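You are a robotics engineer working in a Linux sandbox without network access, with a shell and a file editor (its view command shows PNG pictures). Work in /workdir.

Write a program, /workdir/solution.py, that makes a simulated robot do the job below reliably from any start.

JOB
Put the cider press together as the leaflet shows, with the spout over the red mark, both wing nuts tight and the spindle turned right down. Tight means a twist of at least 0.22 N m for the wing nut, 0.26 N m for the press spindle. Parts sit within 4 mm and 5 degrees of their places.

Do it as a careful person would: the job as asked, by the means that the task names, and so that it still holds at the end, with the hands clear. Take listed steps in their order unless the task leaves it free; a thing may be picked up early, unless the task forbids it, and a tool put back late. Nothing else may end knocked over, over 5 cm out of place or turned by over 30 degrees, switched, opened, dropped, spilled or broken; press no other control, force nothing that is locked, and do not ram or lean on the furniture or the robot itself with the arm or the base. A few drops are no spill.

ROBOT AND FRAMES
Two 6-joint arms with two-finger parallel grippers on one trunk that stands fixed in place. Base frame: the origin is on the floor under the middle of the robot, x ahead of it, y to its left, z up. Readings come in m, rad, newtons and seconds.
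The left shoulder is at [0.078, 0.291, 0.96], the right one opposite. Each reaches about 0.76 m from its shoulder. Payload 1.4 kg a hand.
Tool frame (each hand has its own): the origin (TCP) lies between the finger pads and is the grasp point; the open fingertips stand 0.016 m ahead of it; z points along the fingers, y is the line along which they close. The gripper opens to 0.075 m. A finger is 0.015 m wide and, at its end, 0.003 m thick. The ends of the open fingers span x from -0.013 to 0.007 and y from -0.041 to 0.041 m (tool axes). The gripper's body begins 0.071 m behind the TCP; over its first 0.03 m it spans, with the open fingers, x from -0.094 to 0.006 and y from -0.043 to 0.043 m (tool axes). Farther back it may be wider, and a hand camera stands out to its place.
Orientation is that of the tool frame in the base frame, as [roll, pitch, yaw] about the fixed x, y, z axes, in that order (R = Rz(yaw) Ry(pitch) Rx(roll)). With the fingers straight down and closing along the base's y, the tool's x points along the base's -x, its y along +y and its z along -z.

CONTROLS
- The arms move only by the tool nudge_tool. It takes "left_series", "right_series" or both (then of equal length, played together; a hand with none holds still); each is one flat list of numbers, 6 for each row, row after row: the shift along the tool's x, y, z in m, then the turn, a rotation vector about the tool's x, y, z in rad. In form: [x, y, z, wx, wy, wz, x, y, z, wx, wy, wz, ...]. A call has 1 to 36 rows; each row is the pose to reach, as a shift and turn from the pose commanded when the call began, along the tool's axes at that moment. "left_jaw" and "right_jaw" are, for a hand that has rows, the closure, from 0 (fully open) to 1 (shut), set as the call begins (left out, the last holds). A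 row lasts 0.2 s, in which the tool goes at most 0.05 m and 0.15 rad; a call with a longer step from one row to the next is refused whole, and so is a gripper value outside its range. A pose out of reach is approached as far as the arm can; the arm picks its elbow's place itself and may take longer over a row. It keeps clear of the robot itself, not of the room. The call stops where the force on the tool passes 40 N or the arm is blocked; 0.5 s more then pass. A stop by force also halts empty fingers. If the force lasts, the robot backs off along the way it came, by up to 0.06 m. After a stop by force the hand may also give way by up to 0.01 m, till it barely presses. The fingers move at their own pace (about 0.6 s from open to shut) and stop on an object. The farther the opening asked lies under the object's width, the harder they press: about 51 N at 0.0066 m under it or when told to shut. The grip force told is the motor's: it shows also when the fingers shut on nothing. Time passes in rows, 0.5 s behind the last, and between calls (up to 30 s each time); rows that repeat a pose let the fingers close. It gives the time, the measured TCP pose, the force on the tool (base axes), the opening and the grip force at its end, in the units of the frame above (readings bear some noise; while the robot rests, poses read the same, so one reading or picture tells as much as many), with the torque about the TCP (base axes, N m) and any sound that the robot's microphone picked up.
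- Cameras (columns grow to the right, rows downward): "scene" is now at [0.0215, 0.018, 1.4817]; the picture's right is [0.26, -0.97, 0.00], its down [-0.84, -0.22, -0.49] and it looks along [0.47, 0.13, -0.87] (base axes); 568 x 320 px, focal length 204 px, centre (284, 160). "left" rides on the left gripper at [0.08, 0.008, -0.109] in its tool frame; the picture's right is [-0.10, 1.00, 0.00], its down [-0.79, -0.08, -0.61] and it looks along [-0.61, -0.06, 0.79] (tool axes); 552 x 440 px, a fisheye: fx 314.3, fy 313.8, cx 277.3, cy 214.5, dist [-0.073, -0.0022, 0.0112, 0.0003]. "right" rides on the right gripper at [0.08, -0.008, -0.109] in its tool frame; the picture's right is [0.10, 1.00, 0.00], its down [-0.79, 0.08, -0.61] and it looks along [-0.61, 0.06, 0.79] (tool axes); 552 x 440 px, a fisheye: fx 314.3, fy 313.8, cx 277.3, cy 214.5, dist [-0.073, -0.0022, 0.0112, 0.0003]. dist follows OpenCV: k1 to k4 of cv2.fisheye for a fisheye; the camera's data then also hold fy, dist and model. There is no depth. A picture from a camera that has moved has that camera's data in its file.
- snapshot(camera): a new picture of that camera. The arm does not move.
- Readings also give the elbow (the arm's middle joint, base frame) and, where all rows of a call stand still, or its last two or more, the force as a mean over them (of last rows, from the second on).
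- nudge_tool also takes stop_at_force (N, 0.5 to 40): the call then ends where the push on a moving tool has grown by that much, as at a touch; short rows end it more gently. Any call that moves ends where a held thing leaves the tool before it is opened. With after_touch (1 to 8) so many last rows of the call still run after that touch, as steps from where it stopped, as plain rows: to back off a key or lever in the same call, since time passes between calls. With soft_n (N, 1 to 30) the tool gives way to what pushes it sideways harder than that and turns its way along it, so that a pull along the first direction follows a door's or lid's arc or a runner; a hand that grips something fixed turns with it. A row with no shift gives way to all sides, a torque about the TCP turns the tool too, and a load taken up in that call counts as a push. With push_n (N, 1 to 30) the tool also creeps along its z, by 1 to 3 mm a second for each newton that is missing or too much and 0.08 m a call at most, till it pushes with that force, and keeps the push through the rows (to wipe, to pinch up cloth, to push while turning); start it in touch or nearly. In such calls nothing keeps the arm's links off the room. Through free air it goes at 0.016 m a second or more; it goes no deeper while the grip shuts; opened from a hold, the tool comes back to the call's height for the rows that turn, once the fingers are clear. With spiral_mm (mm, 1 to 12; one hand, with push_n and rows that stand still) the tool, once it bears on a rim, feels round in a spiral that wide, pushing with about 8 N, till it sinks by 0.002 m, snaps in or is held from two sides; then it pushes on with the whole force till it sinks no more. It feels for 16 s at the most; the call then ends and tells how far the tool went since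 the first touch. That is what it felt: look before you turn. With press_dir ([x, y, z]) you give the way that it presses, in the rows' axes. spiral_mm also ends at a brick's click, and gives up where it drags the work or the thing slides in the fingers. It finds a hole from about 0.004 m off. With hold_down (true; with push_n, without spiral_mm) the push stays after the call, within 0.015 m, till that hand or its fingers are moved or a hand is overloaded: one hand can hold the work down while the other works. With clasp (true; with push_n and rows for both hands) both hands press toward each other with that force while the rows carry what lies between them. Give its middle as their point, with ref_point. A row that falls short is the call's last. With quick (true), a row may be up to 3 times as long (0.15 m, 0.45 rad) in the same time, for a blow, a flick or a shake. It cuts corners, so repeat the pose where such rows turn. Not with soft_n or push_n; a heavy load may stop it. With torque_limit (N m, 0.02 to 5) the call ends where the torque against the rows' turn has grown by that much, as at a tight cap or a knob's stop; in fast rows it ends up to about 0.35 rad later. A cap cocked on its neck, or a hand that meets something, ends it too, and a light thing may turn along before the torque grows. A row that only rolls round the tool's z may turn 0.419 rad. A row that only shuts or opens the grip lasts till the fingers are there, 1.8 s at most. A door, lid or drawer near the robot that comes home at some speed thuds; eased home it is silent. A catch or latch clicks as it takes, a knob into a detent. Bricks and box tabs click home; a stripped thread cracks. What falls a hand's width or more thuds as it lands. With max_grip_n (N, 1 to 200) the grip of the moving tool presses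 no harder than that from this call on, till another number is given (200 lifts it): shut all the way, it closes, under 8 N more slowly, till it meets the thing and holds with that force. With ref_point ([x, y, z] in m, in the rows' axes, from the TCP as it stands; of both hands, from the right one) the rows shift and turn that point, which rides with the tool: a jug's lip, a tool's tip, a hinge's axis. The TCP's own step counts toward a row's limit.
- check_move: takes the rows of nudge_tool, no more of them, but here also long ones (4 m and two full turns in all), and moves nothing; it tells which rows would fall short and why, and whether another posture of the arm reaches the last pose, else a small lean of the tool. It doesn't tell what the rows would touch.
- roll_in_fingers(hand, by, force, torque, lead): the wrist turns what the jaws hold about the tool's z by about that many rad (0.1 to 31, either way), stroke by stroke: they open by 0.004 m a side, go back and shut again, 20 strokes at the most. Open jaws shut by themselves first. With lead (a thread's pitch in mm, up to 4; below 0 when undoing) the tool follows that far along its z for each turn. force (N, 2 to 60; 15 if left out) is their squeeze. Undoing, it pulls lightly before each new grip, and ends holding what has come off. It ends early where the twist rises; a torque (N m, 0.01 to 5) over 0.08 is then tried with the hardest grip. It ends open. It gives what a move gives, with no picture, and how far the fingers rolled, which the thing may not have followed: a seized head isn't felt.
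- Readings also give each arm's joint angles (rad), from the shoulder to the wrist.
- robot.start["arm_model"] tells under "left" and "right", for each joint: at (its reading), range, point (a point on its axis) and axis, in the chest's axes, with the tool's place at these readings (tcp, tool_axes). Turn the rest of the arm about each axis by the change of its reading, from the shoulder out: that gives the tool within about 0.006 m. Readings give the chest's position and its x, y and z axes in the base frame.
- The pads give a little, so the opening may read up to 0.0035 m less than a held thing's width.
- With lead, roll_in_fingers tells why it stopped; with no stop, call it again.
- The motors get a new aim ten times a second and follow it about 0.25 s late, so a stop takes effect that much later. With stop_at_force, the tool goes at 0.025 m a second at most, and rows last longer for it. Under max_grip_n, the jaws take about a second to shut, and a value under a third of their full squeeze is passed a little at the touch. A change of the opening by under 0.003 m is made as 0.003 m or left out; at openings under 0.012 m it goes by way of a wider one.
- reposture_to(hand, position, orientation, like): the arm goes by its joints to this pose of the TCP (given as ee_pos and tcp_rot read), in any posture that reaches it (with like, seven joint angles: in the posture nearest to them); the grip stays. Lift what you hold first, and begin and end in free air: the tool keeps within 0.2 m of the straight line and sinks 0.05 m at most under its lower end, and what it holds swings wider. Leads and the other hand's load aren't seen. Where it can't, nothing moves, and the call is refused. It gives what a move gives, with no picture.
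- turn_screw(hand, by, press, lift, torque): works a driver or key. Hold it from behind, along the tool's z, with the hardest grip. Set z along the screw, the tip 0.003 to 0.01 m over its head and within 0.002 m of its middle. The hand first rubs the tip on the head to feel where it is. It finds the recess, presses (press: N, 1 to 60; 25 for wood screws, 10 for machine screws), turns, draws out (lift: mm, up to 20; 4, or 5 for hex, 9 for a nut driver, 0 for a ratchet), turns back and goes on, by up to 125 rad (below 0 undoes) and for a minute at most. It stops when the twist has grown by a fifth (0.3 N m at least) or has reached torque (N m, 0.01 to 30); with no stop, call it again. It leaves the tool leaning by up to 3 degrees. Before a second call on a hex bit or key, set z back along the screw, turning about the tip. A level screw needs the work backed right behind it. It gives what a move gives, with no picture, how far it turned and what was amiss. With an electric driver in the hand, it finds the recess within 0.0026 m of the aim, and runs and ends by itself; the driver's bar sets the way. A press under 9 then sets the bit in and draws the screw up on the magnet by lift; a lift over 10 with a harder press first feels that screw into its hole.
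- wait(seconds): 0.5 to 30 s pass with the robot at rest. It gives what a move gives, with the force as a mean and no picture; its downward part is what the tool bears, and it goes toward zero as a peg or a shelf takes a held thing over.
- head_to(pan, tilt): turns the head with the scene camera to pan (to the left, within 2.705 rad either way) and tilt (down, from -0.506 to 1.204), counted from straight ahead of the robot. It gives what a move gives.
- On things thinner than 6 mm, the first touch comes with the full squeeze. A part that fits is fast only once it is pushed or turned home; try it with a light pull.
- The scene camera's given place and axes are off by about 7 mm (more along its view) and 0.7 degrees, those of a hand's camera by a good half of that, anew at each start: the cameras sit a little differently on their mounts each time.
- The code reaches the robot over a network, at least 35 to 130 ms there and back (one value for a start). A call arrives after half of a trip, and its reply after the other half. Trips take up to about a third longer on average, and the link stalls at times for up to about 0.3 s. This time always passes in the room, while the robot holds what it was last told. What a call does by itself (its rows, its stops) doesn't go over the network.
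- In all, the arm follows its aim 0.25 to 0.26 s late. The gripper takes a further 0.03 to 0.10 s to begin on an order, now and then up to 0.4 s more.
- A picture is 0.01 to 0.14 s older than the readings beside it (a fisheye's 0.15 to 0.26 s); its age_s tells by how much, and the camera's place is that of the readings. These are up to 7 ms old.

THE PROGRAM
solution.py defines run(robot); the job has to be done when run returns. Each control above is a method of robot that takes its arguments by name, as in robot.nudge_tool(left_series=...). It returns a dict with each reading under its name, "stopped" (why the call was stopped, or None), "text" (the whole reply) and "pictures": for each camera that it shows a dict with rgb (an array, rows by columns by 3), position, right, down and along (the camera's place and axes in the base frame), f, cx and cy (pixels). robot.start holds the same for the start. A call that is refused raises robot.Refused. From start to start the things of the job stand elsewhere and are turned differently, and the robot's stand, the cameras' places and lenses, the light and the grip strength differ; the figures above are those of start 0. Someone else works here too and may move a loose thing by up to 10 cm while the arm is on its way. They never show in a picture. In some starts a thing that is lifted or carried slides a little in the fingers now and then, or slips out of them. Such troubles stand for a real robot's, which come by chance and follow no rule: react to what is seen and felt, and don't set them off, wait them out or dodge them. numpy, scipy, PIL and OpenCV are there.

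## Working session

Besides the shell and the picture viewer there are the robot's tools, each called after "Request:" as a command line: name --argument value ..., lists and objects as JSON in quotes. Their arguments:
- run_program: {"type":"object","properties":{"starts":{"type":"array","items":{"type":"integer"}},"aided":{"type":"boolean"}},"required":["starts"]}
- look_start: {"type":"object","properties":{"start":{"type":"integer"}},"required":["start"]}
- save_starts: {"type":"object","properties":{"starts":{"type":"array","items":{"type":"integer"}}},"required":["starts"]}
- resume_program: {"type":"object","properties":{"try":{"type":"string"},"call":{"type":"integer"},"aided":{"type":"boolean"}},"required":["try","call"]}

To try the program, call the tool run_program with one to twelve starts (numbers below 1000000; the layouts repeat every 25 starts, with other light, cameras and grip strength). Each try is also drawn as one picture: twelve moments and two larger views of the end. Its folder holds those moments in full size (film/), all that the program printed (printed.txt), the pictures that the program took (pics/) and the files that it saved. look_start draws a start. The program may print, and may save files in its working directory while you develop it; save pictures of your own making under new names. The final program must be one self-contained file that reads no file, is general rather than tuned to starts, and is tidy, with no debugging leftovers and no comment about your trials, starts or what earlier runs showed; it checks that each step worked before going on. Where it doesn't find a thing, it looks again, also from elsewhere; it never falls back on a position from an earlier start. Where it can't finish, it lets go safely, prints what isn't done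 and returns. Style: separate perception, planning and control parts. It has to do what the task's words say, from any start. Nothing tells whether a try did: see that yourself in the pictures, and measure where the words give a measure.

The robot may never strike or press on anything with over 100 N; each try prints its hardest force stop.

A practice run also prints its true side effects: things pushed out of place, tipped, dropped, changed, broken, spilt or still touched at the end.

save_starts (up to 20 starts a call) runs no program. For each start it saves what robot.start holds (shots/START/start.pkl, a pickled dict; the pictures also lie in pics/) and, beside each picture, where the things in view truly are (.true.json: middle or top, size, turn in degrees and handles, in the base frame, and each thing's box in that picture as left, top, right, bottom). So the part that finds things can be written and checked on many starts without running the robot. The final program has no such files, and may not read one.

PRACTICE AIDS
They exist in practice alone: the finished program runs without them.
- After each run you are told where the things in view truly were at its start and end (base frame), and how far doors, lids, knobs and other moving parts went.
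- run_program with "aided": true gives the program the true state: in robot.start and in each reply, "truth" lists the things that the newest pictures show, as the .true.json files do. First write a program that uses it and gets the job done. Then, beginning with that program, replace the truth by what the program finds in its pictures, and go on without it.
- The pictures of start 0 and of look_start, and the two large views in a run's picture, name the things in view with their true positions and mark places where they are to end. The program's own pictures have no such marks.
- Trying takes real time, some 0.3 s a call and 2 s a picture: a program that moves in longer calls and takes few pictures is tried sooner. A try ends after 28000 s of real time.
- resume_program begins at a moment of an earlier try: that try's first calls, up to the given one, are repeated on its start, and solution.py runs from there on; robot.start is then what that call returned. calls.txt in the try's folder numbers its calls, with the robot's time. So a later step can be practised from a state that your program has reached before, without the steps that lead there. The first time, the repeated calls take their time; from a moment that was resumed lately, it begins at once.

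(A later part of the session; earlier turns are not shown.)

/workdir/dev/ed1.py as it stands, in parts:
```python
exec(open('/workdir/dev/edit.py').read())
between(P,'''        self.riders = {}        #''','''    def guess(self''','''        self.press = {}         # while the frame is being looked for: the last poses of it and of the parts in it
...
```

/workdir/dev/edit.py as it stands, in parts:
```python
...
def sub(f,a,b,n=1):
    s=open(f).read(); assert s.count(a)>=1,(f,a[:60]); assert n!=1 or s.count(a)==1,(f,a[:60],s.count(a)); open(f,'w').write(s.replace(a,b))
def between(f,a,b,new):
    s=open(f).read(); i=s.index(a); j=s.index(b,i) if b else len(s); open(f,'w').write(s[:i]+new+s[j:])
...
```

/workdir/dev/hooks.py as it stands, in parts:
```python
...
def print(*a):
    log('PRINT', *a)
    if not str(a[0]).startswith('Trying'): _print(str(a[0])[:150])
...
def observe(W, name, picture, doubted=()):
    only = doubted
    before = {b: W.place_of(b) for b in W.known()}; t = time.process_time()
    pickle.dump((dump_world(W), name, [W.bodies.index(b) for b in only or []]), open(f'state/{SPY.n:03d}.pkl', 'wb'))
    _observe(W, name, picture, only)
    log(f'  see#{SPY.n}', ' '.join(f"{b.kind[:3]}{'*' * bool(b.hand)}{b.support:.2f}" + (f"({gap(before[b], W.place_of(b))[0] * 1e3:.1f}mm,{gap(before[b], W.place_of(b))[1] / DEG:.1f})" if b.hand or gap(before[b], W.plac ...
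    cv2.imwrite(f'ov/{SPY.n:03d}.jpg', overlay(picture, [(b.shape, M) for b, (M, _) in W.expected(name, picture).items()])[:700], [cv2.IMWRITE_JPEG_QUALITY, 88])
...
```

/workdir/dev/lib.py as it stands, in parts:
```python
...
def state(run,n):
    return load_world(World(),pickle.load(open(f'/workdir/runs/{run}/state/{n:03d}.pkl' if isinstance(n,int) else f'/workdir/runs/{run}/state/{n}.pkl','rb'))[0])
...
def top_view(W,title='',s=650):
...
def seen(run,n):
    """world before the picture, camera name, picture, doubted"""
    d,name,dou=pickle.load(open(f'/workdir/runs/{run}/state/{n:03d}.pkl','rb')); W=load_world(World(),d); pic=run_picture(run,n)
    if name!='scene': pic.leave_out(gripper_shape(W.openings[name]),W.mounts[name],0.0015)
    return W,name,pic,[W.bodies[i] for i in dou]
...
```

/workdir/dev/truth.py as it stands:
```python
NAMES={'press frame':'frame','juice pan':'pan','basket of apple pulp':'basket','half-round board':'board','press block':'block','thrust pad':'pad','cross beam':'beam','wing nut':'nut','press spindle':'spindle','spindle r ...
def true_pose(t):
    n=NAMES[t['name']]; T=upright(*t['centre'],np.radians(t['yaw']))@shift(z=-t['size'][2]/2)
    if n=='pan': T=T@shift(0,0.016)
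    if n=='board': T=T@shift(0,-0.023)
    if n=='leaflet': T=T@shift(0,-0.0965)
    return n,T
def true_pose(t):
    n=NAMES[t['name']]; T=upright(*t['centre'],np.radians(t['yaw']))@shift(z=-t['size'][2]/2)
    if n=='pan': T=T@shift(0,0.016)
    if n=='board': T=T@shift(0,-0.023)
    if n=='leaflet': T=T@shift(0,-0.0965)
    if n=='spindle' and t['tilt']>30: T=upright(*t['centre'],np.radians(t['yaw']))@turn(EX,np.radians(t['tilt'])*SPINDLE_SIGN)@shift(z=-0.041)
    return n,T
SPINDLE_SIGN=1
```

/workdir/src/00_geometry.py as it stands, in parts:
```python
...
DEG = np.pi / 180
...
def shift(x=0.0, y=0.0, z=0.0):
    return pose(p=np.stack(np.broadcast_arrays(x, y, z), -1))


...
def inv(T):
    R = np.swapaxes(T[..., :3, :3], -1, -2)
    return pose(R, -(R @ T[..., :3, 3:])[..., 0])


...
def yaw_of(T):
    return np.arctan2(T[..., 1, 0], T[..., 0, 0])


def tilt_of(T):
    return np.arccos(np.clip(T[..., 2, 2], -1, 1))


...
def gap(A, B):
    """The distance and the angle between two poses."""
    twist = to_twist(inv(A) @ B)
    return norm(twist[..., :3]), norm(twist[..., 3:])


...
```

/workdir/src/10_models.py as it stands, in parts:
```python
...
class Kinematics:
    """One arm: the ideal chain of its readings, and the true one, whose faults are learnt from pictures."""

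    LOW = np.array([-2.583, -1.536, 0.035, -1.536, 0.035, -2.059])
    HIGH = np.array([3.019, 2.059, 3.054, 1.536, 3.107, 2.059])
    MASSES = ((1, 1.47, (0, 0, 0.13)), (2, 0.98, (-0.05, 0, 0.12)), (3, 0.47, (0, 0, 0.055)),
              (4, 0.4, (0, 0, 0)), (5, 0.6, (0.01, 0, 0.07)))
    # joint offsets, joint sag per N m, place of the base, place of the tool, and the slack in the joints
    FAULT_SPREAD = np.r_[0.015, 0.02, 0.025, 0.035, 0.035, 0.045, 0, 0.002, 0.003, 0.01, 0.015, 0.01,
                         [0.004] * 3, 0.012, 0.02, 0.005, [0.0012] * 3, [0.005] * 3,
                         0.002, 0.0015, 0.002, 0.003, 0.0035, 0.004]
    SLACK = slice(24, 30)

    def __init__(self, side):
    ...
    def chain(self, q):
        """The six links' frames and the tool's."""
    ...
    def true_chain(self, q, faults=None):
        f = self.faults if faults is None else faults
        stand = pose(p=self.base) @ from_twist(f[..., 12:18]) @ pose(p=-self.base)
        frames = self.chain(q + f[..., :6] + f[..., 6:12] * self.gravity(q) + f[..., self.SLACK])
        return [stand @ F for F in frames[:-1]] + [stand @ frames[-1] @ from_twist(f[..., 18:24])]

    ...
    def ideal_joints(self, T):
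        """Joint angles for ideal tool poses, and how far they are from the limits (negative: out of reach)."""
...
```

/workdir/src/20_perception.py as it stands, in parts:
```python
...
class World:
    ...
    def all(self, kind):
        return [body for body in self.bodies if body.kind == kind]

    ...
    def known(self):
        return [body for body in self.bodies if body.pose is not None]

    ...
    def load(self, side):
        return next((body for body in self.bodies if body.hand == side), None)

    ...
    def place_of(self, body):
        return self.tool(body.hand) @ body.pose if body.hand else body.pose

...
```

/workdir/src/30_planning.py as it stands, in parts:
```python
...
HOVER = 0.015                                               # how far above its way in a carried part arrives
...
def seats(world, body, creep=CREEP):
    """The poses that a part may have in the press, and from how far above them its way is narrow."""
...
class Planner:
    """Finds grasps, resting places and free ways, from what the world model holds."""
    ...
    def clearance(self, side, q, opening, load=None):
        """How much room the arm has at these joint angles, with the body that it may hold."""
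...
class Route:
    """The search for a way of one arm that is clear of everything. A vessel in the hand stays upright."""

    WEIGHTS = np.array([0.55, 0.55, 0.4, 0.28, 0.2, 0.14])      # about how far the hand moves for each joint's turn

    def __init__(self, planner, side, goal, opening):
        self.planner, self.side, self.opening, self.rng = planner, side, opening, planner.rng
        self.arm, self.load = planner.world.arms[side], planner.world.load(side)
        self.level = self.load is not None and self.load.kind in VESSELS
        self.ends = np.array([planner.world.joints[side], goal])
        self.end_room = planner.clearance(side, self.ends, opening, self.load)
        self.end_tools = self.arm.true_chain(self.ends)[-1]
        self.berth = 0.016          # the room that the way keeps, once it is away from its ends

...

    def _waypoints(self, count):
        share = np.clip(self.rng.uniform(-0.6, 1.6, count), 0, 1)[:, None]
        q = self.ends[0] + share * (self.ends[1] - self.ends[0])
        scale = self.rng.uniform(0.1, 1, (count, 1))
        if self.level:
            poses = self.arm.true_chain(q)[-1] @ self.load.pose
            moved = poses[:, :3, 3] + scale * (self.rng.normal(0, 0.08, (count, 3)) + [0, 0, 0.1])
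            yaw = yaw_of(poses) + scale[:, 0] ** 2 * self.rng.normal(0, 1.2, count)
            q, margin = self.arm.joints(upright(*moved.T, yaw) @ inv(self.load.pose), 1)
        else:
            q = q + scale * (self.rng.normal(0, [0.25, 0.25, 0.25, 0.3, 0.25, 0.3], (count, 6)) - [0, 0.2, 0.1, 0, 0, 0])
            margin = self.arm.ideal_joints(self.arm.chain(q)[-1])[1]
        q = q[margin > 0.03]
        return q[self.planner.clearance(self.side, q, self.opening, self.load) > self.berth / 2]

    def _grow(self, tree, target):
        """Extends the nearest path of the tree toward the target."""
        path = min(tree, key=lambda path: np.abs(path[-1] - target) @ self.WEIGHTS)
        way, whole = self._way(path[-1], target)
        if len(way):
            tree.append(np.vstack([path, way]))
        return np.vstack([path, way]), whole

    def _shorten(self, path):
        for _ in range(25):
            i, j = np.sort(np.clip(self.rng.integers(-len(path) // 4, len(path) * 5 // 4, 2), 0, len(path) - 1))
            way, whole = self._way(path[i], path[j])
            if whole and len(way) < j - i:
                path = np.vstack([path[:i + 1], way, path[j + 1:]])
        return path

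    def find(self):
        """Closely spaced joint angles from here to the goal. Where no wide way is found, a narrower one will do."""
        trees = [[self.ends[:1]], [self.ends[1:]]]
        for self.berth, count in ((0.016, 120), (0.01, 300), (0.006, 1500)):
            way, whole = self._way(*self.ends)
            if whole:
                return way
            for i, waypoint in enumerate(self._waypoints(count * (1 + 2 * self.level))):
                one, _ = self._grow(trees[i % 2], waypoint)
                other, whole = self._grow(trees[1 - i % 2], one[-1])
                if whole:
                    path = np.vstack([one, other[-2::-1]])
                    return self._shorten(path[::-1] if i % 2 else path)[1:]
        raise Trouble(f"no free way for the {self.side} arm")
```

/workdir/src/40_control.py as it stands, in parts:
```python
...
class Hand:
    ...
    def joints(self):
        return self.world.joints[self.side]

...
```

```bash
cd /workdir && cat dev/w.sh dev/e.sh; cat dev/lib.py; dev/w.sh 034_start209 28 60 230
```

```text
#!/bin/bash
# w.sh run from to : the log between two call numbers
awk -v a=$2 -v b=$3 '/^#[0-9]+/{n=substr($1,2)+0} n>=a&&n<=b' /workdir/runs/$1/log.txt | sed 's/  */ /g; s/\[ /[/g; s/ \]/]/g; s/ M \[[^]]*\]//; s/\. / /g; s/\.\]/]/g' | cut -c1-${4:-150}
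#!/bin/bash
# e.sh run : events with call numbers
awk '/^#[0-9]+/{n=substr($1,2)+0} /PRINT|!!/{print n, $0}' /workdir/runs/$1/log.txt | cut -c1-90
"""dev helpers: loads the production sources into this namespace"""
import glob,pickle,json,time,sys,os
for _f in sorted(glob.glob('/workdir/src/[0-9]*.py')): exec(compile(open(_f).read(),_f,'exec'))
exec(open('/workdir/dev/truth.py').read())
np.set_printoptions(precision=3,suppress=True,linewidth=170)
def overlay(pic,items,scale=2,crop=None):
    im=np.clip(255*(pic.rgb[:,:,::-1]/255.)**0.75,0,255).astype(np.uint8)
    im=cv2.resize(im,None,fx=scale,fy=scale,interpolation=cv2.INTER_CUBIC)
    for i,(shape,M) in enumerate(items):
        o=Outline(pic,shape,M,items[:i]+items[i+1:])
        if not len(o): continue
        px,n,off,w=o.match(M,1.5)
        for p,ww in zip((px+0.5)*scale-0.5,w):
            u,v=int(round(p[0])),int(round(p[1]))
            im[max(v-1,0):v+1,max(u-1,0):u+1]=(0,255,0) if ww>0.3 else (255,0,255)
    if crop is not None: im=im[int(crop[1]*scale):int(crop[3]*scale),int(crop[0]*scale):int(crop[2]*scale)]
    return im
def sheet(ims,cols,name='a.png'):
    h=max(i.shape[0] for i in ims); w=max(i.shape[1] for i in ims)
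    out=np.zeros((h*((len(ims)+cols-1)//cols),w*cols,3),np.uint8)
    for k,i in enumerate(ims): out[k//cols*h:k//cols*h+i.shape[0],k%cols*w:k%cols*w+i.shape[1]]=i
    cv2.imwrite('/workdir/view/'+name,out)
def read_tool(d,side): return pose(Rotation.from_euler('xyz',d[side+'_tcp_rot']).as_matrix(),d[side+'_ee_pos'])
def start_data(s): return pickle.load(open(f'/workdir/shots/{s%25}/start.pkl','rb'))
def start_truth(s):
    T={}
    for f in glob.glob(f'/workdir/shots/{s%25}/pics/*.true.json'):
        for t in json.load(open(f))['things']: T[t['name'],tuple(t['centre'])]=t
    return list(T.values())
def layout_world(f):
    W=World()
    for t in pickle.load(open(f,'rb')):
        n,T=true_pose(t); b=[b for b in W.all(n) if b.pose is None][0]; W.put(b,T,resting(0.001,0.01))
    for s,a in W.arms.items():
        T=shift(0.22,0.5*a.sign,1.06)@turn(EZ,0.9*a.sign)@turn(EY,np.pi-0.2); W.arm_moved(s,a.ideal_joints(T)[0],OPEN)
    return W
def load_world(W, d):
    for s, a in W.arms.items(): a.faults = d['faults'][s]
    W.mounts, W.joints, W.openings, W.head_fault, W.covariance = d['mounts'], d['joints'], d['openings'], d['head'], np.pad(d['cov'], (0, len(W.covariance) - len(d['cov'])))
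    for b, v in zip(W.bodies, d['bodies']): vars(b).update(v)
    return W
def state(run,n):
    return load_world(World(),pickle.load(open(f'/workdir/runs/{run}/state/{n:03d}.pkl' if isinstance(n,int) else f'/workdir/runs/{run}/state/{n}.pkl','rb'))[0])
def run_picture(run,n):
    """the picture of the snapshot with my call number n"""
    calls=[int(l.split()[0]) for l in open(f'/workdir/runs/{run}/calls.txt') if 'snapshot' in l]
    f=sorted((f for f in glob.glob(f'/workdir/runs/{run}/pics/*.json') if 'true' not in f),key=lambda f:int(os.path.basename(f).split('_')[0]))[-len(calls):][calls.index(n)]
    d=json.load(open(f)); d['rgb']=cv2.imread(f[:-5]+'.png')[:,:,::-1]
    return Picture(d)
def top_view(W,title='',s=650):
    im=np.full((int(0.85*s),int(1.15*s),3),255,np.uint8)
    def px(X): return np.stack([(0.65-X[...,1])*s,(0.9-X[...,0])*s],-1)
    for b in W.known():
        for p in px(apply(W.place_of(b),b.shape.samples[:,0])): cv2.circle(im,(int(p[0]),int(p[1])),0,(0,0,200) if b.kind=='spindle' else (0,0,0))
    for a in W.arms.values():
        c=px(a.base).astype(int); cv2.circle(im,tuple(c),4,(200,0,0),-1)
        for r in (0.4,0.6): cv2.circle(im,tuple(c),int(r*s),(220,200,200),1)
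    cv2.line(im,(0,int(0.74*s)),(2000,int(0.74*s)),(0,150,0)); cv2.putText(im,title,(5,20),0,0.7,(0,0,255),2)
    return im
def truth_files(): return {int(f.split('start')[1].split('/')[0])%25:f for f in sorted(glob.glob('/workdir/runs/*/truth.pkl'))}
def seen(run,n):
    """world before the picture, camera name, picture, doubted"""
    d,name,dou=pickle.load(open(f'/workdir/runs/{run}/state/{n:03d}.pkl','rb')); W=load_world(World(),d); pic=run_picture(run,n)
    if name!='scene': pic.leave_out(gripper_shape(W.openings[name]),W.mounts[name],0.0015)
    return W,name,pic,[W.bodies[i] for i in dou]
def looks(run): return sorted(int(os.path.basename(f)[:-4]) for f in glob.glob(f'/workdir/runs/{run}/state/[0-9]*.pkl'))
#29 89s l n4 [-0.2 -1.2 20.2] [-0.1 0.7 -0.5] F [-6 -3 0] w 19.3 
#30 90s l n5 [-1 -0.3 20.3] [-0 -0.1 -0.3] F [-6 -4 2] w 19.3 
 see#31 pan0.55 bas0.68 0.6s
#32 92s l n2 [-0.6 0 0.6] [-0.1 -0 -0.3] F [-5 -4 1] w 19.3 
#33 94s l n1 [0 0 0] [0 0 0] {'max_grip_n': 5, 'jaw': 1.0} F [-8 -3 1] w 3.1 
#34 94s l n1 [0 0 0] [0 0 0] {'max_grip_n': 200, 'jaw': 1.0} F [-6 -2 0] w 3.1 
#35 96s l n6 [-4.9 -0.5 -29] [0.2 0 -0.4] F [-1 0 -6] w 3.1 
 see#36 pan*0.55(5.1mm,4.4) bas0.62 0.7s
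#37 124s l n36 [150.2 -226 -53] [-6.1 0.6 -60.2] F [5 8 2] w 8.4 
PRINT Trying again: the left arm was stopped on its way: the arm fell short.
#38 134s l n15 [-198.1 -8.1 85.4] [-6.2 7 8.1] F [7 0 5] w 2.5 
PRINT Trying again: the left arm was stopped on its way: the arm fell short.
#39 136s l n6 [-48.8 -77.7 -37.2] [5.8 -9.3 5.9] F [10 5 -5] w 2.5 
 see#40 pan*0.58(4.0mm,4.8) bas0.62 0.6s
#41 138s l n6 [2.8 2.5 24.1] [-0.9 4.4 -2.5] F [-10 -5 -1] w 2.5 
#42 139s l n3 [0.1 -0.2 4.6] [0.1 0.4 -0.6] F [-9 -5 1] w 2.5 
#43 140s l n2 [-1.8 -0.5 -1.9] [-0 -0.2 0.7] F [-11 -5 -1] w 2.5 
#44 142s l n1 [0 0 0] [0 0 0] {'jaw': 0.75} F [0 0 -1] w 19.3 
#45 144s l n6 [-0.8 -1.9 -40.3] [0.2 0.2 -0] F [-8 -4 0] w 19.3 
 see#46 pan0.59(1.0mm,0.8) bas0.63 0.6s
> let_go pan [-264 95.4 -0] yaw -15 tilt 0.2 TRUE [-257 197 0] yaw -30 tilt 0 
> transfer pan l w3 lean 15 final True 
#47 147s l n7 [-23.8 151.7 2.4] [2.9 -11.4 21.8] {'jaw': 0.75} F [4 2 -2] w 19.3 
 see#48 pan0.63 bas0.68 0.6s
#49 149s l n4 [-3.3 0.6 19.5] [0.1 -0.6 -0.1] F [-4 -3 1] w 19.3 
#50 151s l n5 [1 -0.8 20.9] [-0.1 -0.1 0.2] F [-3 -3 1] w 19.3 
 see#51 pan0.60 bas0.61 0.5s
#52 152s l n2 [-0.3 0.3 1.4] [0 -0 -0] F [-3 -4 2] w 19.3 
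#53 154s l n1 [0 0 0] [0 0 0] {'max_grip_n': 5, 'jaw': 1.0} F [-5 -3 1] w 3.4 
#54 154s l n1 [0 0 0] [0 0 0] {'max_grip_n': 200, 'jaw': 1.0} F [-4 -2 0] w 3.1 
#55 156s l n6 [-9.4 0.8 -28.4] [-0.3 -0 0.3] F [1 0 -7] w 3.1 
 see#56 pan*0.62(4.7mm,3.8) bas0.64 0.6s
#57 168s l n32 [281.1 -62.3 -106.5] [-0.7 1.5 -11.5] F [0 0 8] w 3.1 stopped in row 30 (left hand): the force on the tool passed ['stops so far: 1, the hardest at 49 N']
PRINT Trying again: the left arm was stopped on its way: stopped in row 30 (left hand): the force on the tool passed its limit at 49 N (the readings are from after the stop); the commanded pose is now the measured one.
#58 175s l n24 [-183 80 164.1] [-6 5.5 8.4] F [0 0 -1] w 3.1 ['stops so far: 1, the hardest at 49 N']
 see#59 pan*0.60(0.8mm,0.2) bas0.71 0.3s
#60 177s l n5 [-0.7 -7.6 21.9] [1.3 -1.1 -0.6] F [-4 -2 1] w 3.1 ['stops so far: 1, the hardest at 49 N']
```

```bash
cd /workdir && ls runs/034_start209 runs/034_start209/film | head -40; sed -n 30,60p runs/034_start209/calls.txt | cut -c1-200
```

```text
runs/034_start209:
calls.txt
film
film.png
log.txt
ov
pics
printed.txt
solution.py
state

runs/034_start209/film:
00_0s.png
01_51s.png
02_92s.png
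03_177s.png
04_267s.png
05_404s.png
06_628s.png
07_870s.png
08_1131s.png
09_1328s.png
10_1555s.png
11_1744s.png
30 90.4 s nudge_tool
31 90.5 s snapshot
32 92.1 s nudge_tool
33 93.6 s nudge_tool
34 94.3 s nudge_tool
35 96.1 s nudge_tool
36 96.2 s snapshot
37 124.2 s nudge_tool
38 133.7 s nudge_tool
39 135.7 s nudge_tool
40 135.7 s snapshot
41 138.1 s nudge_tool
42 139.3 s nudge_tool
43 140.2 s nudge_tool
44 142.0 s nudge_tool
45 143.8 s nudge_tool
46 143.8 s snapshot
47 146.9 s nudge_tool
48 147.0 s snapshot
49 149.0 s nudge_tool
50 150.6 s nudge_tool
51 150.6 s snapshot
52 152.2 s nudge_tool
53 153.7 s nudge_tool
54 154.4 s nudge_tool
55 156.2 s nudge_tool
56 156.2 s snapshot
57 167.5 s nudge_tool
58 175.4 s nudge_tool
59 175.4 s snapshot
60 177.4 s nudge_tool
```

View /workdir/runs/034_start209/film.png

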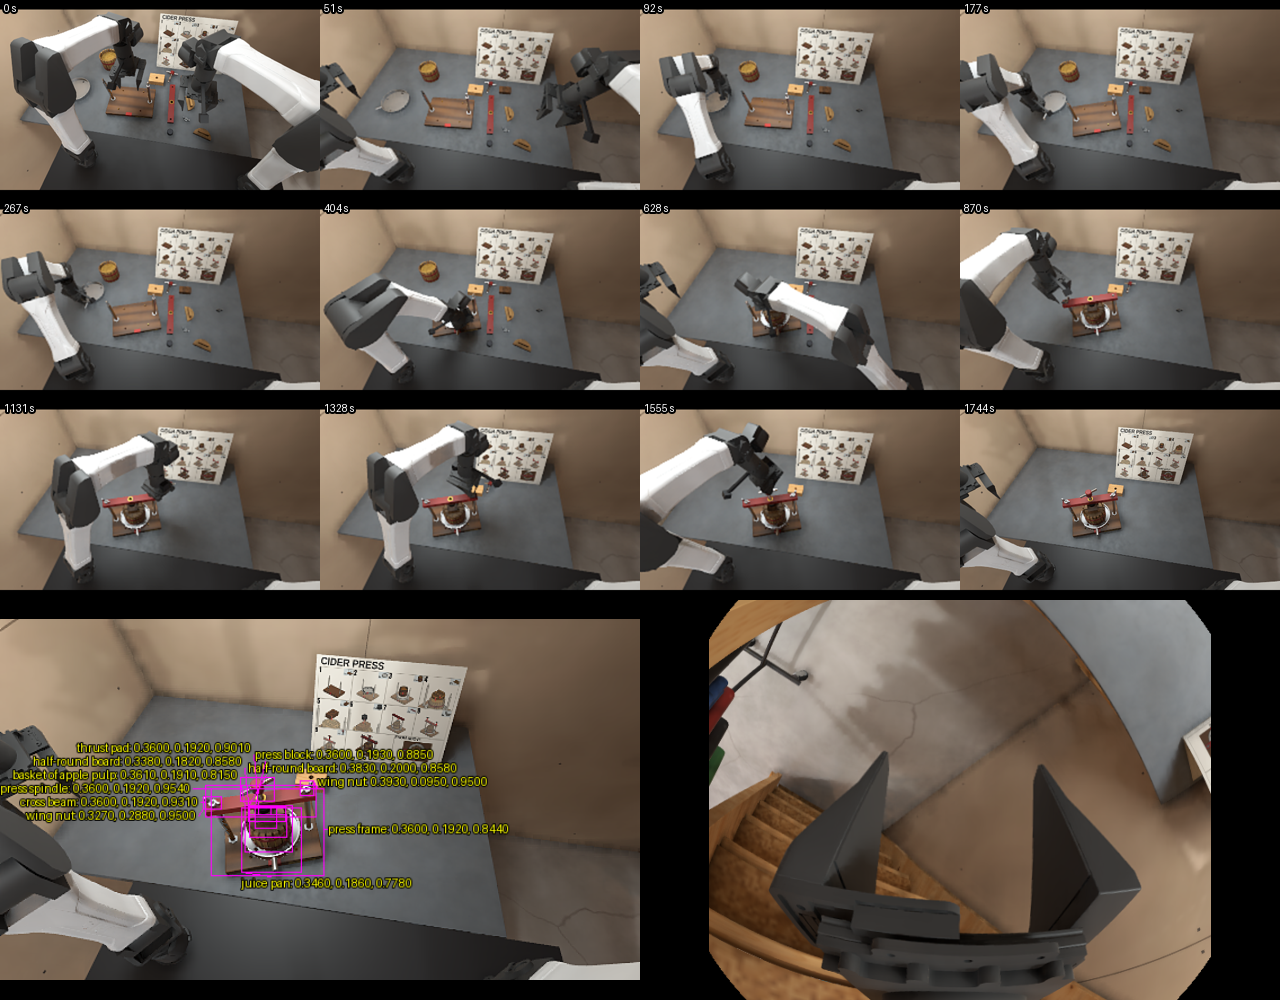

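```bash
cd /workdir && cat > dev/w1.py <<'E'
exec(open('/workdir/dev/lib.py').read())
run='034_start209'
W=state(run,36)
for b in W.known(): print(b.kind, (W.place_of(b)[:3,3]*1e3).round(), round(yaw_of(W.place_of(b))/DEG), b.sure)
cv2.imwrite('/workdir/view/a.png', top_view(W))
E
python3 dev/w1.py; dev/w.sh 034_start209 0 28 200
```

```text
frame [384. 229. 740.] -86 True
leaflet [674. -72. 740.] -89 True
pan [412. 564. 763.] -143 True
basket [637. 431. 740.] -89 True
beam [415.   7. 740.] 4 True
rest [557. 116. 740.] 90 True
board [ 247. -165.  740.] -107 True
board [426. -78. 740.] -167 True
block [589. -65. 740.] -178 True
spindle [557.  44. 747.] 77 True
pad [245.  -6. 740.] 55 True
nut [328. -82. 740.] -110 True
nut [ 477. -267.  740.] -63 True
platform [0. 0. 0.] 0 True
#1 2s l n6 [-0.2 -0.5 -70.2] [1.2 -8.7 20] {'jaw': 0.0} F [1 0 -1] w 75.0 
#2 4s r n10 [-0.1 0.1 -41.8] [-4.2 -9.2 -48.3] {'jaw': 0.0} F [2 1 1] w 75.0 
#4 8s l n13 [215.5 243 -55.4] [-13.7 -3.6 -70.2] {'jaw': 0.0} F [2 1 2] w 75.0 
#7 12s r n17 [344.6 -253.8 -81.1] [19.8 -2.3 97.7] {'jaw': 0.0} F [2 -2 2] w 75.0 
 see#11 pla0.89 0.1s
> search #11 scene fLpbbrbb.s.. [3 1 148] (8s)
#12 28s r n19 [274.4 515 -1.1] [-33.3 41 20.4] {'jaw': 0.0} F [-8 -2 -2] w 75.0 
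 see#13 fra0.73 lea0.95 bas0.67(1.2mm,0.4) bea0.93 res0.88 boa0.84 spi0.54(1.9mm,1.5) 0.5s
> search #13 right fLpbbRbb.S.n [40 1 111] (5s)
#14 41s r n36 [20.8 -125.6 -91.8] [-24.1 -26.3 126.8] {'jaw': 0.0} F [2 4 2] w 75.0 
 see#15 fra0.66 pan0.56 bas0.73 bea0.91 res0.87 boa0.78 boa0.82 nut0.72 0.2s
> search #15 right FLpbBRBb.SpN [36 -9 112] (4s)
#16 51s r n26 [18.5 145.8 -58.5] [-19.4 -4.1 162.2] {'jaw': 0.0} F [-2 0 -2] w 75.0 
 see#17 fra0.60 lea0.89 pan0.54 bas0.73 bea0.90 res0.85 boa0.63 boa0.68 spi0.50 pad0.71 nut0.62 0.3s
> search #17 right FLpbBRBBbSPN [19 -23 113] (2s)
#18 56s r n11 [32.3 -288.8 -138.3] [25.8 -18.3 44.6] {'jaw': 0.0} F [-1 2 -1] w 75.0 
#19 62s l n26 [3.7 -382.3 21.9] [19 -32.7 158.1] {'jaw': 0.0} F [-6 0 -4] w 75.0 
 see#20 fra0.70 lea0.87 bea0.72 res0.86 boa0.82 blo0.82 spi0.57 nut0.45 0.3s
> search #20 left FLpbBRBBBSPN [51 36 113] 
#21 69s l n26 [35.8 -87.5 -17.3] [-40.1 7.6 -154.8] {'jaw': 0.0} F [4 0 2] w 75.0 
 see#22 fra0.69 lea0.94 pan0.61 bas0.67 0.2s
> search #22 left FLPBBRBBBSPN [36 25 107] (2s)
#23 74s l n12 [287.9 -105.4 -189.7] [10.3 32.1 1.9] {'jaw': 0.0} F [3 -3 3] w 75.0 
 see#24 fra0.68 lea0.70 pan0.51 bea0.92 res0.84 boa0.81 blo0.82 spi0.56 pad0.64 nut0.67 0.2s
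> search #24 left FLPBBRBBBSPNn [21 -1 115] 
#25 78s l n9 [17.9 -120.3 234.4] [7.4 0.4 -3.5] {'jaw': 0.0} F [2 -1 2] w 75.0 
 see#26 fra0.47 lea0.46 bea0.96 boa0.77 blo0.84 nut0.68 nut0.42 0.1s
> search #26 left FLPBBRBBBSPNN [34 -16 97] 
== saved survey26 call 26
> survey done at 78s real 166 cpu 28 
> transfer pan l w3 lean 8 final True 
#27 87s l n21 [-494.3 411.2 -160.4] [-31.7 -7.2 14.5] {'jaw': 0.75} F [-4 -2 1] w 19.3 
 see#28 fra0.59 pan0.59(1.2mm,0.9) bas0.63 0.6s
```

```bash
cd /workdir && cat > dev/w1.py <<'E'
exec(open('/workdir/dev/lib.py').read())
run='034_start209'
W,name,pic,dou=seen(run,36); W.observe(name,pic,dou)
P=Planner(W); b=W['pan']; poses,entry=seats(W,b)
T=shift(z=entry+HOVER)@poses[0]@inv(b.pose)
arm=W.arms['left']; q,m=arm.joints(T); print('q0',W.joints['left'],'q1',q,m, 'grasp',inv(b.pose)[:3,3])
for seed in range(4):
    P.rng=np.random.default_rng(seed)
    R=Route(P,'left',q,0.003); t=time.time(); 
    try: path=R.find()
    except Trouble as e: print(e); continue
    print(seed,'berth',R.berth,len(path),round(time.time()-t,1),'end room',R.end_room)
    c=P.clearance('left',path,0.003,b); tools=arm.true_chain(path)[-1]@b.pose
    k=slice(None,None,max(1,len(path)//16))
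    print(np.c_[c[k]*1e3,tools[k,:3,3]*1e3,yaw_of(tools[k])/DEG, path[k,5]/DEG].round().astype(int).T)
E
python3 dev/w1.py
```

```text
q0 [-0.477  0.889  1.309  0.8    1.603  0.144] q1 [0.119 0.623 1.682 0.842 1.703 1.817] 0.24242096392784918 grasp [0.001 0.076 0.022]
0 berth 0.01 196 5.4 end room [0.011 0.017]
[[  14   27   32   39   45   32   34   16   11   27   24   20   15   13   13   16   17]
 [ 415  412  414  422  434  451  470  488  494  490  482  471  458  443  426  407  388]
 [ 566  545  523  501  481  464  452  421  362  323  306  290  274  260  247  235  228]
 [ 764  770  776  783  789  795  800  808  822  830  826  822  817  812  807  802  793]
 [-146 -131 -116 -100  -85  -70  -55  -51  -65  -73  -76  -78  -80  -83  -85  -87  -87]
 [  10   25   41   57   72   88  104  111  106  103  103  102  102  102  102  102  103]]
1 berth 0.006 170 18.2 end room [0.011 0.017]
[[  15   37   31   42   48   26   17   13    7   12   35   41   35   31   26   21   19]
 [ 416  421  427  433  439  448  459  470  471  466  470  464  454  442  429  415  399]
 [ 565  536  506  476  445  413  389  358  315  284  255  241  239  236  234  232  230]
 [ 765  779  793  808  822  831  836  825  831  841  828  831  824  817  810  803  796]
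 [-147 -138 -130 -122 -113 -106 -105 -102 -103 -105 -103 -100  -98  -95  -93  -90  -88]
 [   9   20   31   42   53   63   67   74   78   80   85   89   92   94   97   99  102]]
2 berth 0.01 211 9.1 end room [0.011 0.017]
[[  13   33   44   50   54   29   14   32   46   39   24   14   21   16   17   19   18]
 [ 417  431  440  445  445  440  438  442  432  379  343  337  362  389  403  398  386]
 [ 566  539  511  481  451  421  386  341  306  310  285  247  227  231  232  230  229]
 [ 766  803  838  872  905  936  960  978  990  979  969  957  930  883  881  837  795]
 [-148 -156 -164 -172  179  171  161  148  142  178 -145 -108  -88  -92  -92  -89  -86]
 [   8    4    0   -4   -7  -11  -16  -23  -24   12   47   83  103   99   98  101  104]]
3 berth 0.01 218 17.4 end room [0.011 0.017]
[[  14   30   28   23   24   21   35   35   17   26   26   34   42   37   30   23   20]
 [ 417  436  453  467  479  488  493  495  494  492  483  474  463  450  434  417  398]
 [ 565  533  498  461  425  390  354  317  280  245  243  240  237  235  233  231  229]
 [ 764  772  779  787  798  811  823  835  847  847  846  838  830  822  813  804  795]
 [-147 -144 -140 -136 -134 -131 -129 -127 -124 -124 -118 -113 -109 -104  -99  -94  -89]
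 [   9   17   24   32   39   45   51   58   64   68   73   78   83   87   92   96  101]]
```

```bash
cd /workdir && cat dev/edit.py && python3 - <<'E'
exec(open('/workdir/dev/edit.py').read())
sub(L,'''    WEIGHTS = np.array([0.55, 0.55, 0.4, 0.28, 0.2, 0.14])      # about how far the hand moves for each joint's turn

    def __init__''','''    BERTHS = 0.016, 0.01, 0.006     # the room that a way keeps, once it is away from its ends

    def __init__''')
between(L,'''        self.berth = 0.016  ''','''    def _waypoints''','''        self.berth = self.BERTHS[0]

    def _lack(self, q, berth):
        """How much room is lacking for that berth at each of the joint angles."""
        tools = self.arm.true_chain(q)[-1]
        distance, angle = gap(tools[..., None, :, :], self.end_tools)
        needed = np.minimum((self.end_room - 0.002 + 7 * berth * (distance + 0.1 * angle)).min(-1), berth)
        spills = self.level and tilt_of(tools @ self.load.pose) > tilt_of(self.end_tools @ self.load.pose).max() + 0.2
        return needed - self.planner.clearance(self.side, q, self.opening, self.load) + spills

    def _way(self, a, b, berth):
        """The free beginning of the straight way from a to b, and whether that is all of it."""
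        q = np.linspace(a, b, int(100 * np.abs(b - a) @ self.arm.LEVERS) + 3)
        good = self._lack(q[1:], berth) < 0
        return (q[1:], True) if good.all() else (q[1:max(1, good.argmin() - 1)], False)

''')
sub(L,'np.abs(path[-1] - target) @ self.WEIGHTS','np.abs(path[-1] - target) @ self.arm.LEVERS')
sub(L,'self._way(path[-1], target)','self._way(path[-1], target, self.berth)')
between(L,'''    def _shorten''','''    def find(self)''','''    def _shorten(self, path):
        """Takes short cuts that have no less room than what they replace."""
        for _ in range(25):
            i, j = np.sort(np.clip(self.rng.integers(-len(path) // 4, len(path) * 5 // 4, 2), 0, len(path) - 1))
            way, whole = self._way(path[i], path[j], self.berth)
            if whole and len(way) < j - i:
                old, new = (self._lack(q, self.BERTHS[0]).max(initial=0) for q in (path[i:j + 1], way))
                path = np.vstack([path[:i + 1], way, path[j + 1:]]) if new <= old else path
        return path

    def _widen(self, path):
        """Bends the way away from what it passes closely."""
        for _ in range(30):
            lack = np.maximum(self._lack(path, self.BERTHS[0]), 0)
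            if lack.max() < 0.002:
                break
            i = (lack * self.rng.uniform(0.5, 1, len(path))).argmax()
            bend = np.interp(np.arange(len(path)), (max(i - 20, 0), i, min(i + 20, len(path) - 1)), (0, 1, 0))
            trials = path + bend[:, None] * self.rng.normal(0, np.linspace(0, 0.006, 30), (6, 1, 30)).T / self.arm.LEVERS
            bent = trials[:, np.flatnonzero(bend)]
            margin = self.arm.ideal_joints(self.arm.chain(bent)[-1])[1].min(1)
            cost = (np.maximum(self._lack(bent, self.BERTHS[0]), 0) ** 3).sum(1) + (margin < min(margin[0], 0.03))
            path = trials[cost.argmin()]
        return path

''')
sub(L,'''        for self.berth, count in ((0.016, 120), (0.01, 300), (0.006, 1500)):
            way, whole = self._way(*self.ends)
            if whole:
                return way
''','''        for self.berth, count in zip(self.BERTHS, (120, 300, 1500)):
            way, whole = self._way(*self.ends, self.berth)
            if whole:
                return self._widen(np.vstack([self.ends[0], way]))[1:]
''')
sub(L,'return self._shorten(path[::-1] if i % 2 else path)[1:]','return self._widen(self._shorten(path[::-1] if i % 2 else path))[1:]')
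sub(M,'''    MASSES = ((1, 1.47''','''    LEVERS = np.array([0.55, 0.55, 0.4, 0.28, 0.2, 0.14])       # about how far the hand moves for each joint's turn
    MASSES = ((1, 1.47''')
E
grep -n WEIGHTS src/*.py dev/*.py | head; sed -i 's/range(4):/range(6):/' dev/w1.py; python3 dev/w1.py
```

```text
import re
def sub(f,a,b,n=1):
    s=open(f).read(); assert s.count(a)>=1,(f,a[:60]); assert n!=1 or s.count(a)==1,(f,a[:60],s.count(a)); open(f,'w').write(s.replace(a,b))
def between(f,a,b,new):
    s=open(f).read(); i=s.index(a); j=s.index(b,i) if b else len(s); open(f,'w').write(s[:i]+new+s[j:])
G,M,P,L,C,J=['/workdir/src/'+n for n in ('00_geometry.py','10_models.py','20_perception.py','30_planning.py','40_control.py','50_job.py')]
q0 [-0.477  0.889  1.309  0.8    1.603  0.144] q1 [0.119 0.623 1.682 0.842 1.703 1.817] 0.24242096392784918 grasp [0.001 0.076 0.022]
0 berth 0.01 238 10.6 end room [0.011 0.017]
[[  14   28   35   42   32   38   16   30   45   40   37   30   21   25   21   19   18]
 [ 415  413  417  429  446  467  486  494  489  474  468  461  453  440  430  416  401]
 [ 566  541  514  488  466  446  402  336  267  219  250  254  257  223  224  225  227]
 [ 764  771  779  786  794  802  815  824  836  854  891  882  872  863  844  825  806]
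 [-146 -129 -111  -93  -76  -58  -49  -66  -83  -97 -104 -108 -112 -110 -104  -98  -92]
 [  10   28   46   64   82  101  114  108  100   94   85   81   78   84   89   94   99]]
1 berth 0.006 170 30.3 end room [0.011 0.017]
[[  15   37   31   42   48   26   17   15   11   13   36   41   35   31   26   21   19]
 [ 416  421  427  433  439  448  459  470  471  466  469  464  454  442  429  415  399]
 [ 565  536  506  476  445  413  389  363  322  285  254  241  239  236  234  232  230]
 [ 765  779  793  808  822  831  836  823  826  836  826  831  824  817  810  803  796]
 [-147 -138 -130 -122 -113 -106 -105 -103 -103 -105 -103 -100  -98  -95  -93  -90  -88]
 [   9   20   31   42   53   63   67   73   77   80   85   89   92   94   97   99  102]]
2 berth 0.01 211 7.5 end room [0.011 0.017]
[[  13   33   44   50   54   31   17   32   46   39   25   17   21   16   17   19   18]
 [ 417  431  440  445  445  442  441  443  432  379  340  331  360  389  403  398  386]
 [ 566  539  511  481  451  422  387  342  306  310  286  249  228  231  232  230  229]
 [ 766  803  838  872  905  938  964  979  990  979  971  961  931  883  881  837  795]
 [-148 -156 -164 -172  179  171  161  147  142  178 -146 -111  -88  -92  -92  -89  -86]
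 [   8    4    0   -4   -7  -12  -17  -23  -24   12   46   80  102   99   98  101  104]]
3 berth 0.01 224 13.6 end room [0.011 0.017]
[[  14   29   29   20   24   28   30   24   16   23   25   37   39   31   25   19]
 [ 417  437  454  469  481  490  496  503  496  490  481  471  457  442  424  404]
 [ 565  530  491  451  408  365  322  294  274  248  245  241  238  235  232  230]
 [ 764  770  777  784  790  796  800  796  840  849  844  836  827  818  808  798]
 [-147 -143 -138 -134 -130 -125 -121 -119 -121 -122 -117 -112 -106 -101  -96  -91]
 [   9   18   27   36   44   53   62   66   67   69   74   79   84   89   94   99]]
4 berth 0.01 205 11.7 end room [0.011 0.017]
[[  13   35   37   34   29   27   27   32   16   39   25   20   21   21   24   20   17   17]
 [ 417  431  445  461  475  484  488  487  482  483  492  486  475  461  444  426  406  384]
 [ 566  542  516  476  432  387  341  295  249  232  222  221  222  223  224  225  227  229]
 [ 765  776  789  801  813  826  838  850  861  834  799  794  795  795  794  793  791  789]
 [-147 -143 -138 -137 -136 -135 -134 -133 -132 -116  -97  -93  -92  -91  -89  -88  -87  -86]
 [   9   16   24   30   36   43   49   55   61   77   94   98   99  100  101  102  103  104]]
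5 berth 0.01 258 11.2 end room [0.011 0.017]
[[  14   36   20   40   24   27   20   32   19   17   37   77   51   26   19   18   17]
 [ 415  410  400  385  375  377  379  349  328  325  304  275  298  325  349  368  383]
 [ 565  528  490  454  439  440  431  398  357  300  274  256  244  236  230  228  229]
 [ 766  812  856  897  908  931  953  979  958  957  983 1016  984  939  892  842  792]
 [-147 -140 -132 -126 -133 -154 -170 -163 -145 -138 -138 -139 -130 -119 -109  -98  -87]
 [   9   19   30   40   35   17    4   15   36   52   57   60   68   77   86   94  103]]
```

```bash
cd /workdir && python3 - <<'E'
exec(open('/workdir/dev/edit.py').read())
sub(L,'''    def _waypoints(self''','''    def _column(self, end):
        """Paths that lead straight up from one of the ends."""
        q, margin = self.arm.joints(shift(z=np.linspace(0, 0.25, 81)) @ self.end_tools[end], 2)
        q[0] = self.ends[end]
        free = np.cumprod((margin[1:] > min(margin[0], 0.06) - 0.01) & (self._lack(q[1:], self.berth) < 0.001)).sum()
        return [q[:count + 1] for count in range(0, free + 1, 10)]

    def _waypoints(self''')
sub(L,'''        trees = [[self.ends[:1]], [self.ends[1:]]]
''','''        trees = [], []
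''')
sub(L,'''            for i, waypoint in enumerate(self._waypoints(''','''            for end, tree in enumerate(trees):
                tree += self._column(end)
            for i, waypoint in enumerate(self._waypoints(''')
E
python3 dev/w1.py | grep -v '^ \['; cat dev/p3.py dev/fake.py par.sh
```

```text
q0 [-0.477  0.889  1.309  0.8    1.603  0.144] q1 [0.119 0.623 1.682 0.842 1.703 1.817] 0.24242096392784918 grasp [0.001 0.076 0.022]
0 berth 0.01 320 8.6 end room [0.011 0.017]
[[  12   34   59   46   24   16   19   17   30   41   33   19   16   26   17   17]
1 berth 0.01 181 5.9 end room [0.011 0.017]
[[  13   33   54   70   87  100   60   28   25   33   20   19   20   17   17   18   17]
2 berth 0.01 201 8.8 end room [0.011 0.017]
[[  13   31   46   49   63   39   21   24   38   40   32   22   19   22   17   18   18]
3 berth 0.01 235 7.7 end room [0.011 0.017]
[[  12   30   52   78  100  128   23   19   23   31   22   22   32   26   17   17   18]
4 berth 0.01 214 16.9 end room [0.011 0.017]
[[  13   38   36   42   58   50   36   28   23   48   16   20   21   25   24   19   18]
5 berth 0.01 255 11.7 end room [0.011 0.017]
[[  14   39   18   43   25   26   26   19   24   17   23   59   74   37   22   19   18]
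exec(open('/workdir/dev/fake.py').read())
import traceback,builtins,resource
F=truth_files(); args=sys.argv[2:]; screws='s' in args; only=[a for a in args if a.isalpha() and a!='s']
for k in ([int(a) for a in args if a.isdigit()] or sorted(F))[int(sys.argv[1])::2]:
    A=fake_assembly(F[k]); W=A.world; t=time.time(); out=[]; A.get_ready=lambda:0; A.survey=lambda *a:0
    def print(*a):
        if A.log[-1:]!=[m:='!'+a[0][14:40]] and 'together' not in a[0]: A.log.append(m)
    if not screws: A.screw_down=lambda b:True
    keep=A.keep_at
    def keep_at(task,b,n):
        A.log.clear(); t1=time.time(); A.strokes=0
        try:
            if only and b.kind not in only and task==A.fit: raise Trouble('skip')
            keep(task,b,n)
        except Exception as e:
            if not isinstance(e,Trouble): traceback.print_exc(limit=-3)
            A.log.append('X'); W.put(b,seats(W,b)[0][0],resting(0.001,0.01)); b.fitted=True
            for h in A.hands.values(): A.robot.T[h.side]=h.arm.overhead(0.22,0.5*h.arm.sign,1.06); h._read(A.robot.reply()); h.aim=h.reading
        if (not only or b.kind in only) and task in (A.fit,A.fetch): out.append((b.kind[:3] if task==A.fit else 'early')+' '+''.join(A.log)+(f'+{A.strokes}' if A.strokes>1 else '')+(f'({time.time()-t1:.0f}s)' if time.time()-t1>8 else ''))
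    A.keep_at=keep_at; A.build()
    builtins.print(k,'|'.join(out),f'{time.time()-t:.0f}s sim {A.robot.t:.0f}s',flush=True)
builtins.print("rss",resource.getrusage(0).ru_maxrss//1024)
"""kinematic stand-in: perfect perception, no physics"""
exec(open('/workdir/dev/lib.py').read())
class Fake:
    Refused=RuntimeError
    def __init__(s):
        s.start=start_data(0); s.T={k:read_tool(s.start,k) for k in ('left','right')}; s.w={'left':OPEN,'right':OPEN}; s.t=0; s.n=0; s.looks=0; s.width=0
    def reply(s):
        r=dict(stopped=None,time=s.t,text='')
        for k,T in s.T.items(): r.update({k+'_ee_pos':T[:3,3],k+'_tcp_rot':Rotation.from_matrix(T[:3,:3]).as_euler('xyz'),k+'_force':[0,0,0],k+'_moment':[0,0,0],k+'_gripper_width':s.w[k]})
        return r
    def nudge_tool(s,**k):
        side='left' if 'left_series' in k else 'right'; rows=np.array(k[side+'_series']).reshape(-1,6); assert len(rows)<=36
        P=s.T[side]@from_twist(np.vstack([np.zeros(6),rows])); d,a=gap(P[:-1],P[1:]); assert d.max()<0.05 and a.max()<0.15,(d.max(),a.max())
        m=Kinematics(side).ideal_joints(P)[1].min(); assert m>-0.001,m
        s.T[side]=P[-1]; s.t+=0.2*len(rows)+0.6; s.n+=1
        if side+'_jaw' in k: s.w[side]=max(OPEN*(1-k[side+'_jaw']),s.width if k[side+'_jaw']==1 else 0)
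        return s.reply()
def fake_assembly(f):
    r=Fake(); A=Assembly(r); W=A.world
    for t in pickle.load(open(f,'rb')):
        n,T=true_pose(t); b=[b for b in W.all(n) if b.pose is None][0]; W.put(b,T,resting(0.001,0.01)); b.sure=True
    W.table()
    for side,h in A.hands.items():
        r.T[side]=h.arm.overhead(0.22,0.5*h.arm.sign,1.06); h._read(r.reply()); h.aim=h.reading; W.mounts[side]=h.nominal_mount
    def observe(*d):
        r.looks+=1
        for b in W.known(): b.support=0.8
    W.observe=W.learn=observe; W.doubt=lambda *a:0; A.picture=lambda h:1
    pinch,pick,twist=A.pinch,A.pick,A.twist; A.log=[]; A.strokes=0
    def p(hand,body,grasp,*a): r.width=grasp.width; return pinch(hand,body,grasp,*a)
    def q(hand,body,grasp,*a): A.log.append(hand.side[0]+f'{180-tilt_of(body.pose@grasp.pose)/DEG:.0f}'); return pick(hand,body,grasp,*a)
    def t(hand,body,*a): A.strokes+=1; return twist(hand,body,*a)[0], W.place_of(body)[2,3]-TABLE<THREADS[body.kind].home+0.0005
    def h(body,hl):
        D=hl.way[-1]; m=apply(body.pose,body.shape.middle); A.log.append(f"H{hl.side[0]}{body.kind[:2]}w{hl.grasp.width*1e3:.0f}c{hl.grasp.cost:.1f}{'^' if hl.way[1,2,3]>0.01 else '_'}{norm(apply(D,m)-m)*100:.0f}/{yaw_of(D)/DEG:.0f} "); return haul(body,hl)
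    haul=A.haul; A.pinch,A.pick,A.twist,A.haul=p,q,t,h; W.choose=lambda n,p,b,poses,sp,base=None: W.put(b,poses[0],sp,base)
    return A
#!/bin/bash
# runs a dev script twice (arg 0 and 1) in parallel
export OMP_NUM_THREADS=1 OPENBLAS_NUM_THREADS=1; cd /workdir
timeout 570 python3 $1 0 "${@:2}" > /tmp/a0 2>&1 & timeout 570 python3 $1 1 "${@:2}" > /tmp/a1 2>&1; wait; cat /tmp/a0 /tmp/a1
```

```bash
cd /workdir && cat > dev/w2.py <<'E'
exec(open('/workdir/dev/lib.py').read())
run='034_start209'
W,name,pic,dou=seen(run,36); W.observe(name,pic,dou)
P=Planner(W); b=W['pan']; poses,entry=seats(W,b)
T=shift(z=entry+HOVER)@poses[0]@inv(b.pose)
arm=W.arms['left']; q,m=arm.joints(T)
R=Route(P,'left',q,0.003)
for end in (0,1):
    q,m=arm.joints(shift(z=np.linspace(0,0.25,11))@R.end_tools[end],2)
    print(m.round(2), (P.clearance('left',q,0.003,b)*1e3).round(), len(R._column(end)))
w=R._waypoints(360); T=arm.true_chain(w)[-1]@b.pose; print(len(w), np.percentile(T[:,2,3],[10,50,90,100]))
E
python3 dev/w2.py
```

```text
[ 0.74  0.66  0.58  0.5   0.41  0.31  0.2   0.07 -0.2  -0.35 -0.7 ] [11. 11. 11. 11. 11. 11. 11. 11. 11. 16. 22.] 1
[ 0.24  0.24  0.24  0.24  0.24  0.24  0.15  0.05 -0.07 -0.21 -0.4 ] [ 17.  17.  17.  17.  17.  17.  20.  26.  47.  70. 110.] 6
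134 [0.782 0.816 0.876 0.937]
```

```bash
cd /workdir && cat > dev/p8.py <<'E'
src=open('/workdir/dev/p3.py').read()
head,rest=src.split('\n',1); exec(head)
if 'NOCOL' in os.environ: Route._column=lambda s,end:[s.ends[end:end+1]]
ST=[]; _find=Route.find
def find(s):
    t=time.time()
    try: p=_find(s)
    except Trouble: ST.append((0,0,time.time()-t,0)); raise
    ST.append((s.berth,s._lack(p,0.016).max(),time.time()-t,len(p))); return p
Route.find=find
exec(rest)
ST=np.array(ST); builtins.print({b:int((ST[:,0]==b).sum()) for b in (0.016,0.01,0.006,0)},'lack',(np.sort(ST[:,1])[-8:]*1e3).round(1),'time',ST[:,2].sum().round(),'len',ST[:,3].sum())
E
./par.sh dev/p8.py 0 1 2 3 4 5 6 7 8 9 10 17 | cut -c1-220
```

```text
0 pan l8|bas l22|boa l22|boa r15|blo r15|pad r15|bea l0|nut r15|nut r30|spi l22 27s sim 277s
2 early Hlspw14c6.0_6/39 |pan l22(9s)|early Hlspw14c1.3^4/11 (9s)|bas l38|boa r45|boa r30r38|blo l15|pad l23|bea l38|nut l22|nut r30|spi Hlspw9c2.7^18/-27 Hlspw14c0.9^11/-66 l32(14s) 73s sim 372s
4 pan l8|bas l38|boa l8|boa l8|blo l38|pad l38|bea l0|nut l15|nut l38|spi l30 21s sim 252s
6 pan l15|bas l30|boa l8|boa l22|blo r0l22|pad r38|bea l0|nut r30|nut l8|spi Hlspw26c0.9^4/29 l22 21s sim 308s
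8 pan l22|bas l8|boa l0|boa r15l30|blo l0|pad l30|bea l8|nut r22|nut l45|spi l33 19s sim 304s
10 pan l8(18s)|bas l30|boa l8|boa l8|blo l22|pad r8l15|bea l22|nut r38|nut r8l15|spi Hrspw14c0.8^15/-60 r2l39 44s sim 374s
rss 226
{0.016: 167, 0.01: 1, 0.006: 0, 0: 0} lack [-0.1 -0.1 -0.1 -0.1 -0.1 -0.1  0.5  0.6] time 130.0 len 25479.0
1 pan l22|bas l22|boa l0|boa l8|blo l0|pad l30|bea l8|nut r38|nut r8l15|spi Hrspw9c2.5^6/26 l42(8s) 47s sim 323s
3 pan l15|bas l22|boa l8|boa r0l8|blo Hrblw44c1.0_12/22 l30|pad l22|bea l0|nut l15|nut l30|spi Hlspw9c2.7^11/59 l26 39s sim 333s
5 pan l38|bas l30|boa r38|boa r30|blo l0|pad l15|bea l30|nut r22|nut l45|spi Hlspw14c1.4^15/7 Hlspw14c0.9^11/-50 l9(11s) 32s sim 303s
7 pan l7(11s)|bas l8|boa l8|boa r15l22|blo l8|pad l0|bea l15|nut r38|nut r0l8|spi Hrspw9c2.5^19/-2 r39l23(9s) 39s sim 367s
9 pan l8|bas l30|boa l8|boa l23|blo Hrblw44c0.7^11/16 l23|pad l0|bea l8|nut r30|nut l8|spi Hrspw14c1.2_14/-33 r6l39 35s sim 346s
17 pan l8!no free way for the left al8(90s)|bas Hlbaw7c0.6_11/-10 l23(8s)|boa l8|boa l8|blo r30r45|pad r38|bea l22|nut r30|nut r0l15|spi r14l39 117s sim 369s
rss 356
{0.016: 182, 0.01: 3, 0.006: 0, 0: 1} lack [-0.1 -0.1 -0.   0.   0.3  0.5  0.5  2. ] time 204.0 len 27178.0
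```

```bash
cd /workdir && NOCOL=1 ./par.sh dev/p8.py 0 1 2 3 4 5 6 7 8 9 10 17 | grep lack
```

```text
{0.016: 166, 0.01: 2, 0.006: 0, 0: 0} lack [-0.2 -0.2 -0.1 -0.1 -0.  -0.   1.4  1.7] time 158.0 len 25705.0
{0.016: 178, 0.01: 6, 0.006: 1, 0: 1} lack [-0.1 -0.  -0.   0.   0.5  0.8  1.6  1.9] time 237.0 len 27322.0
```

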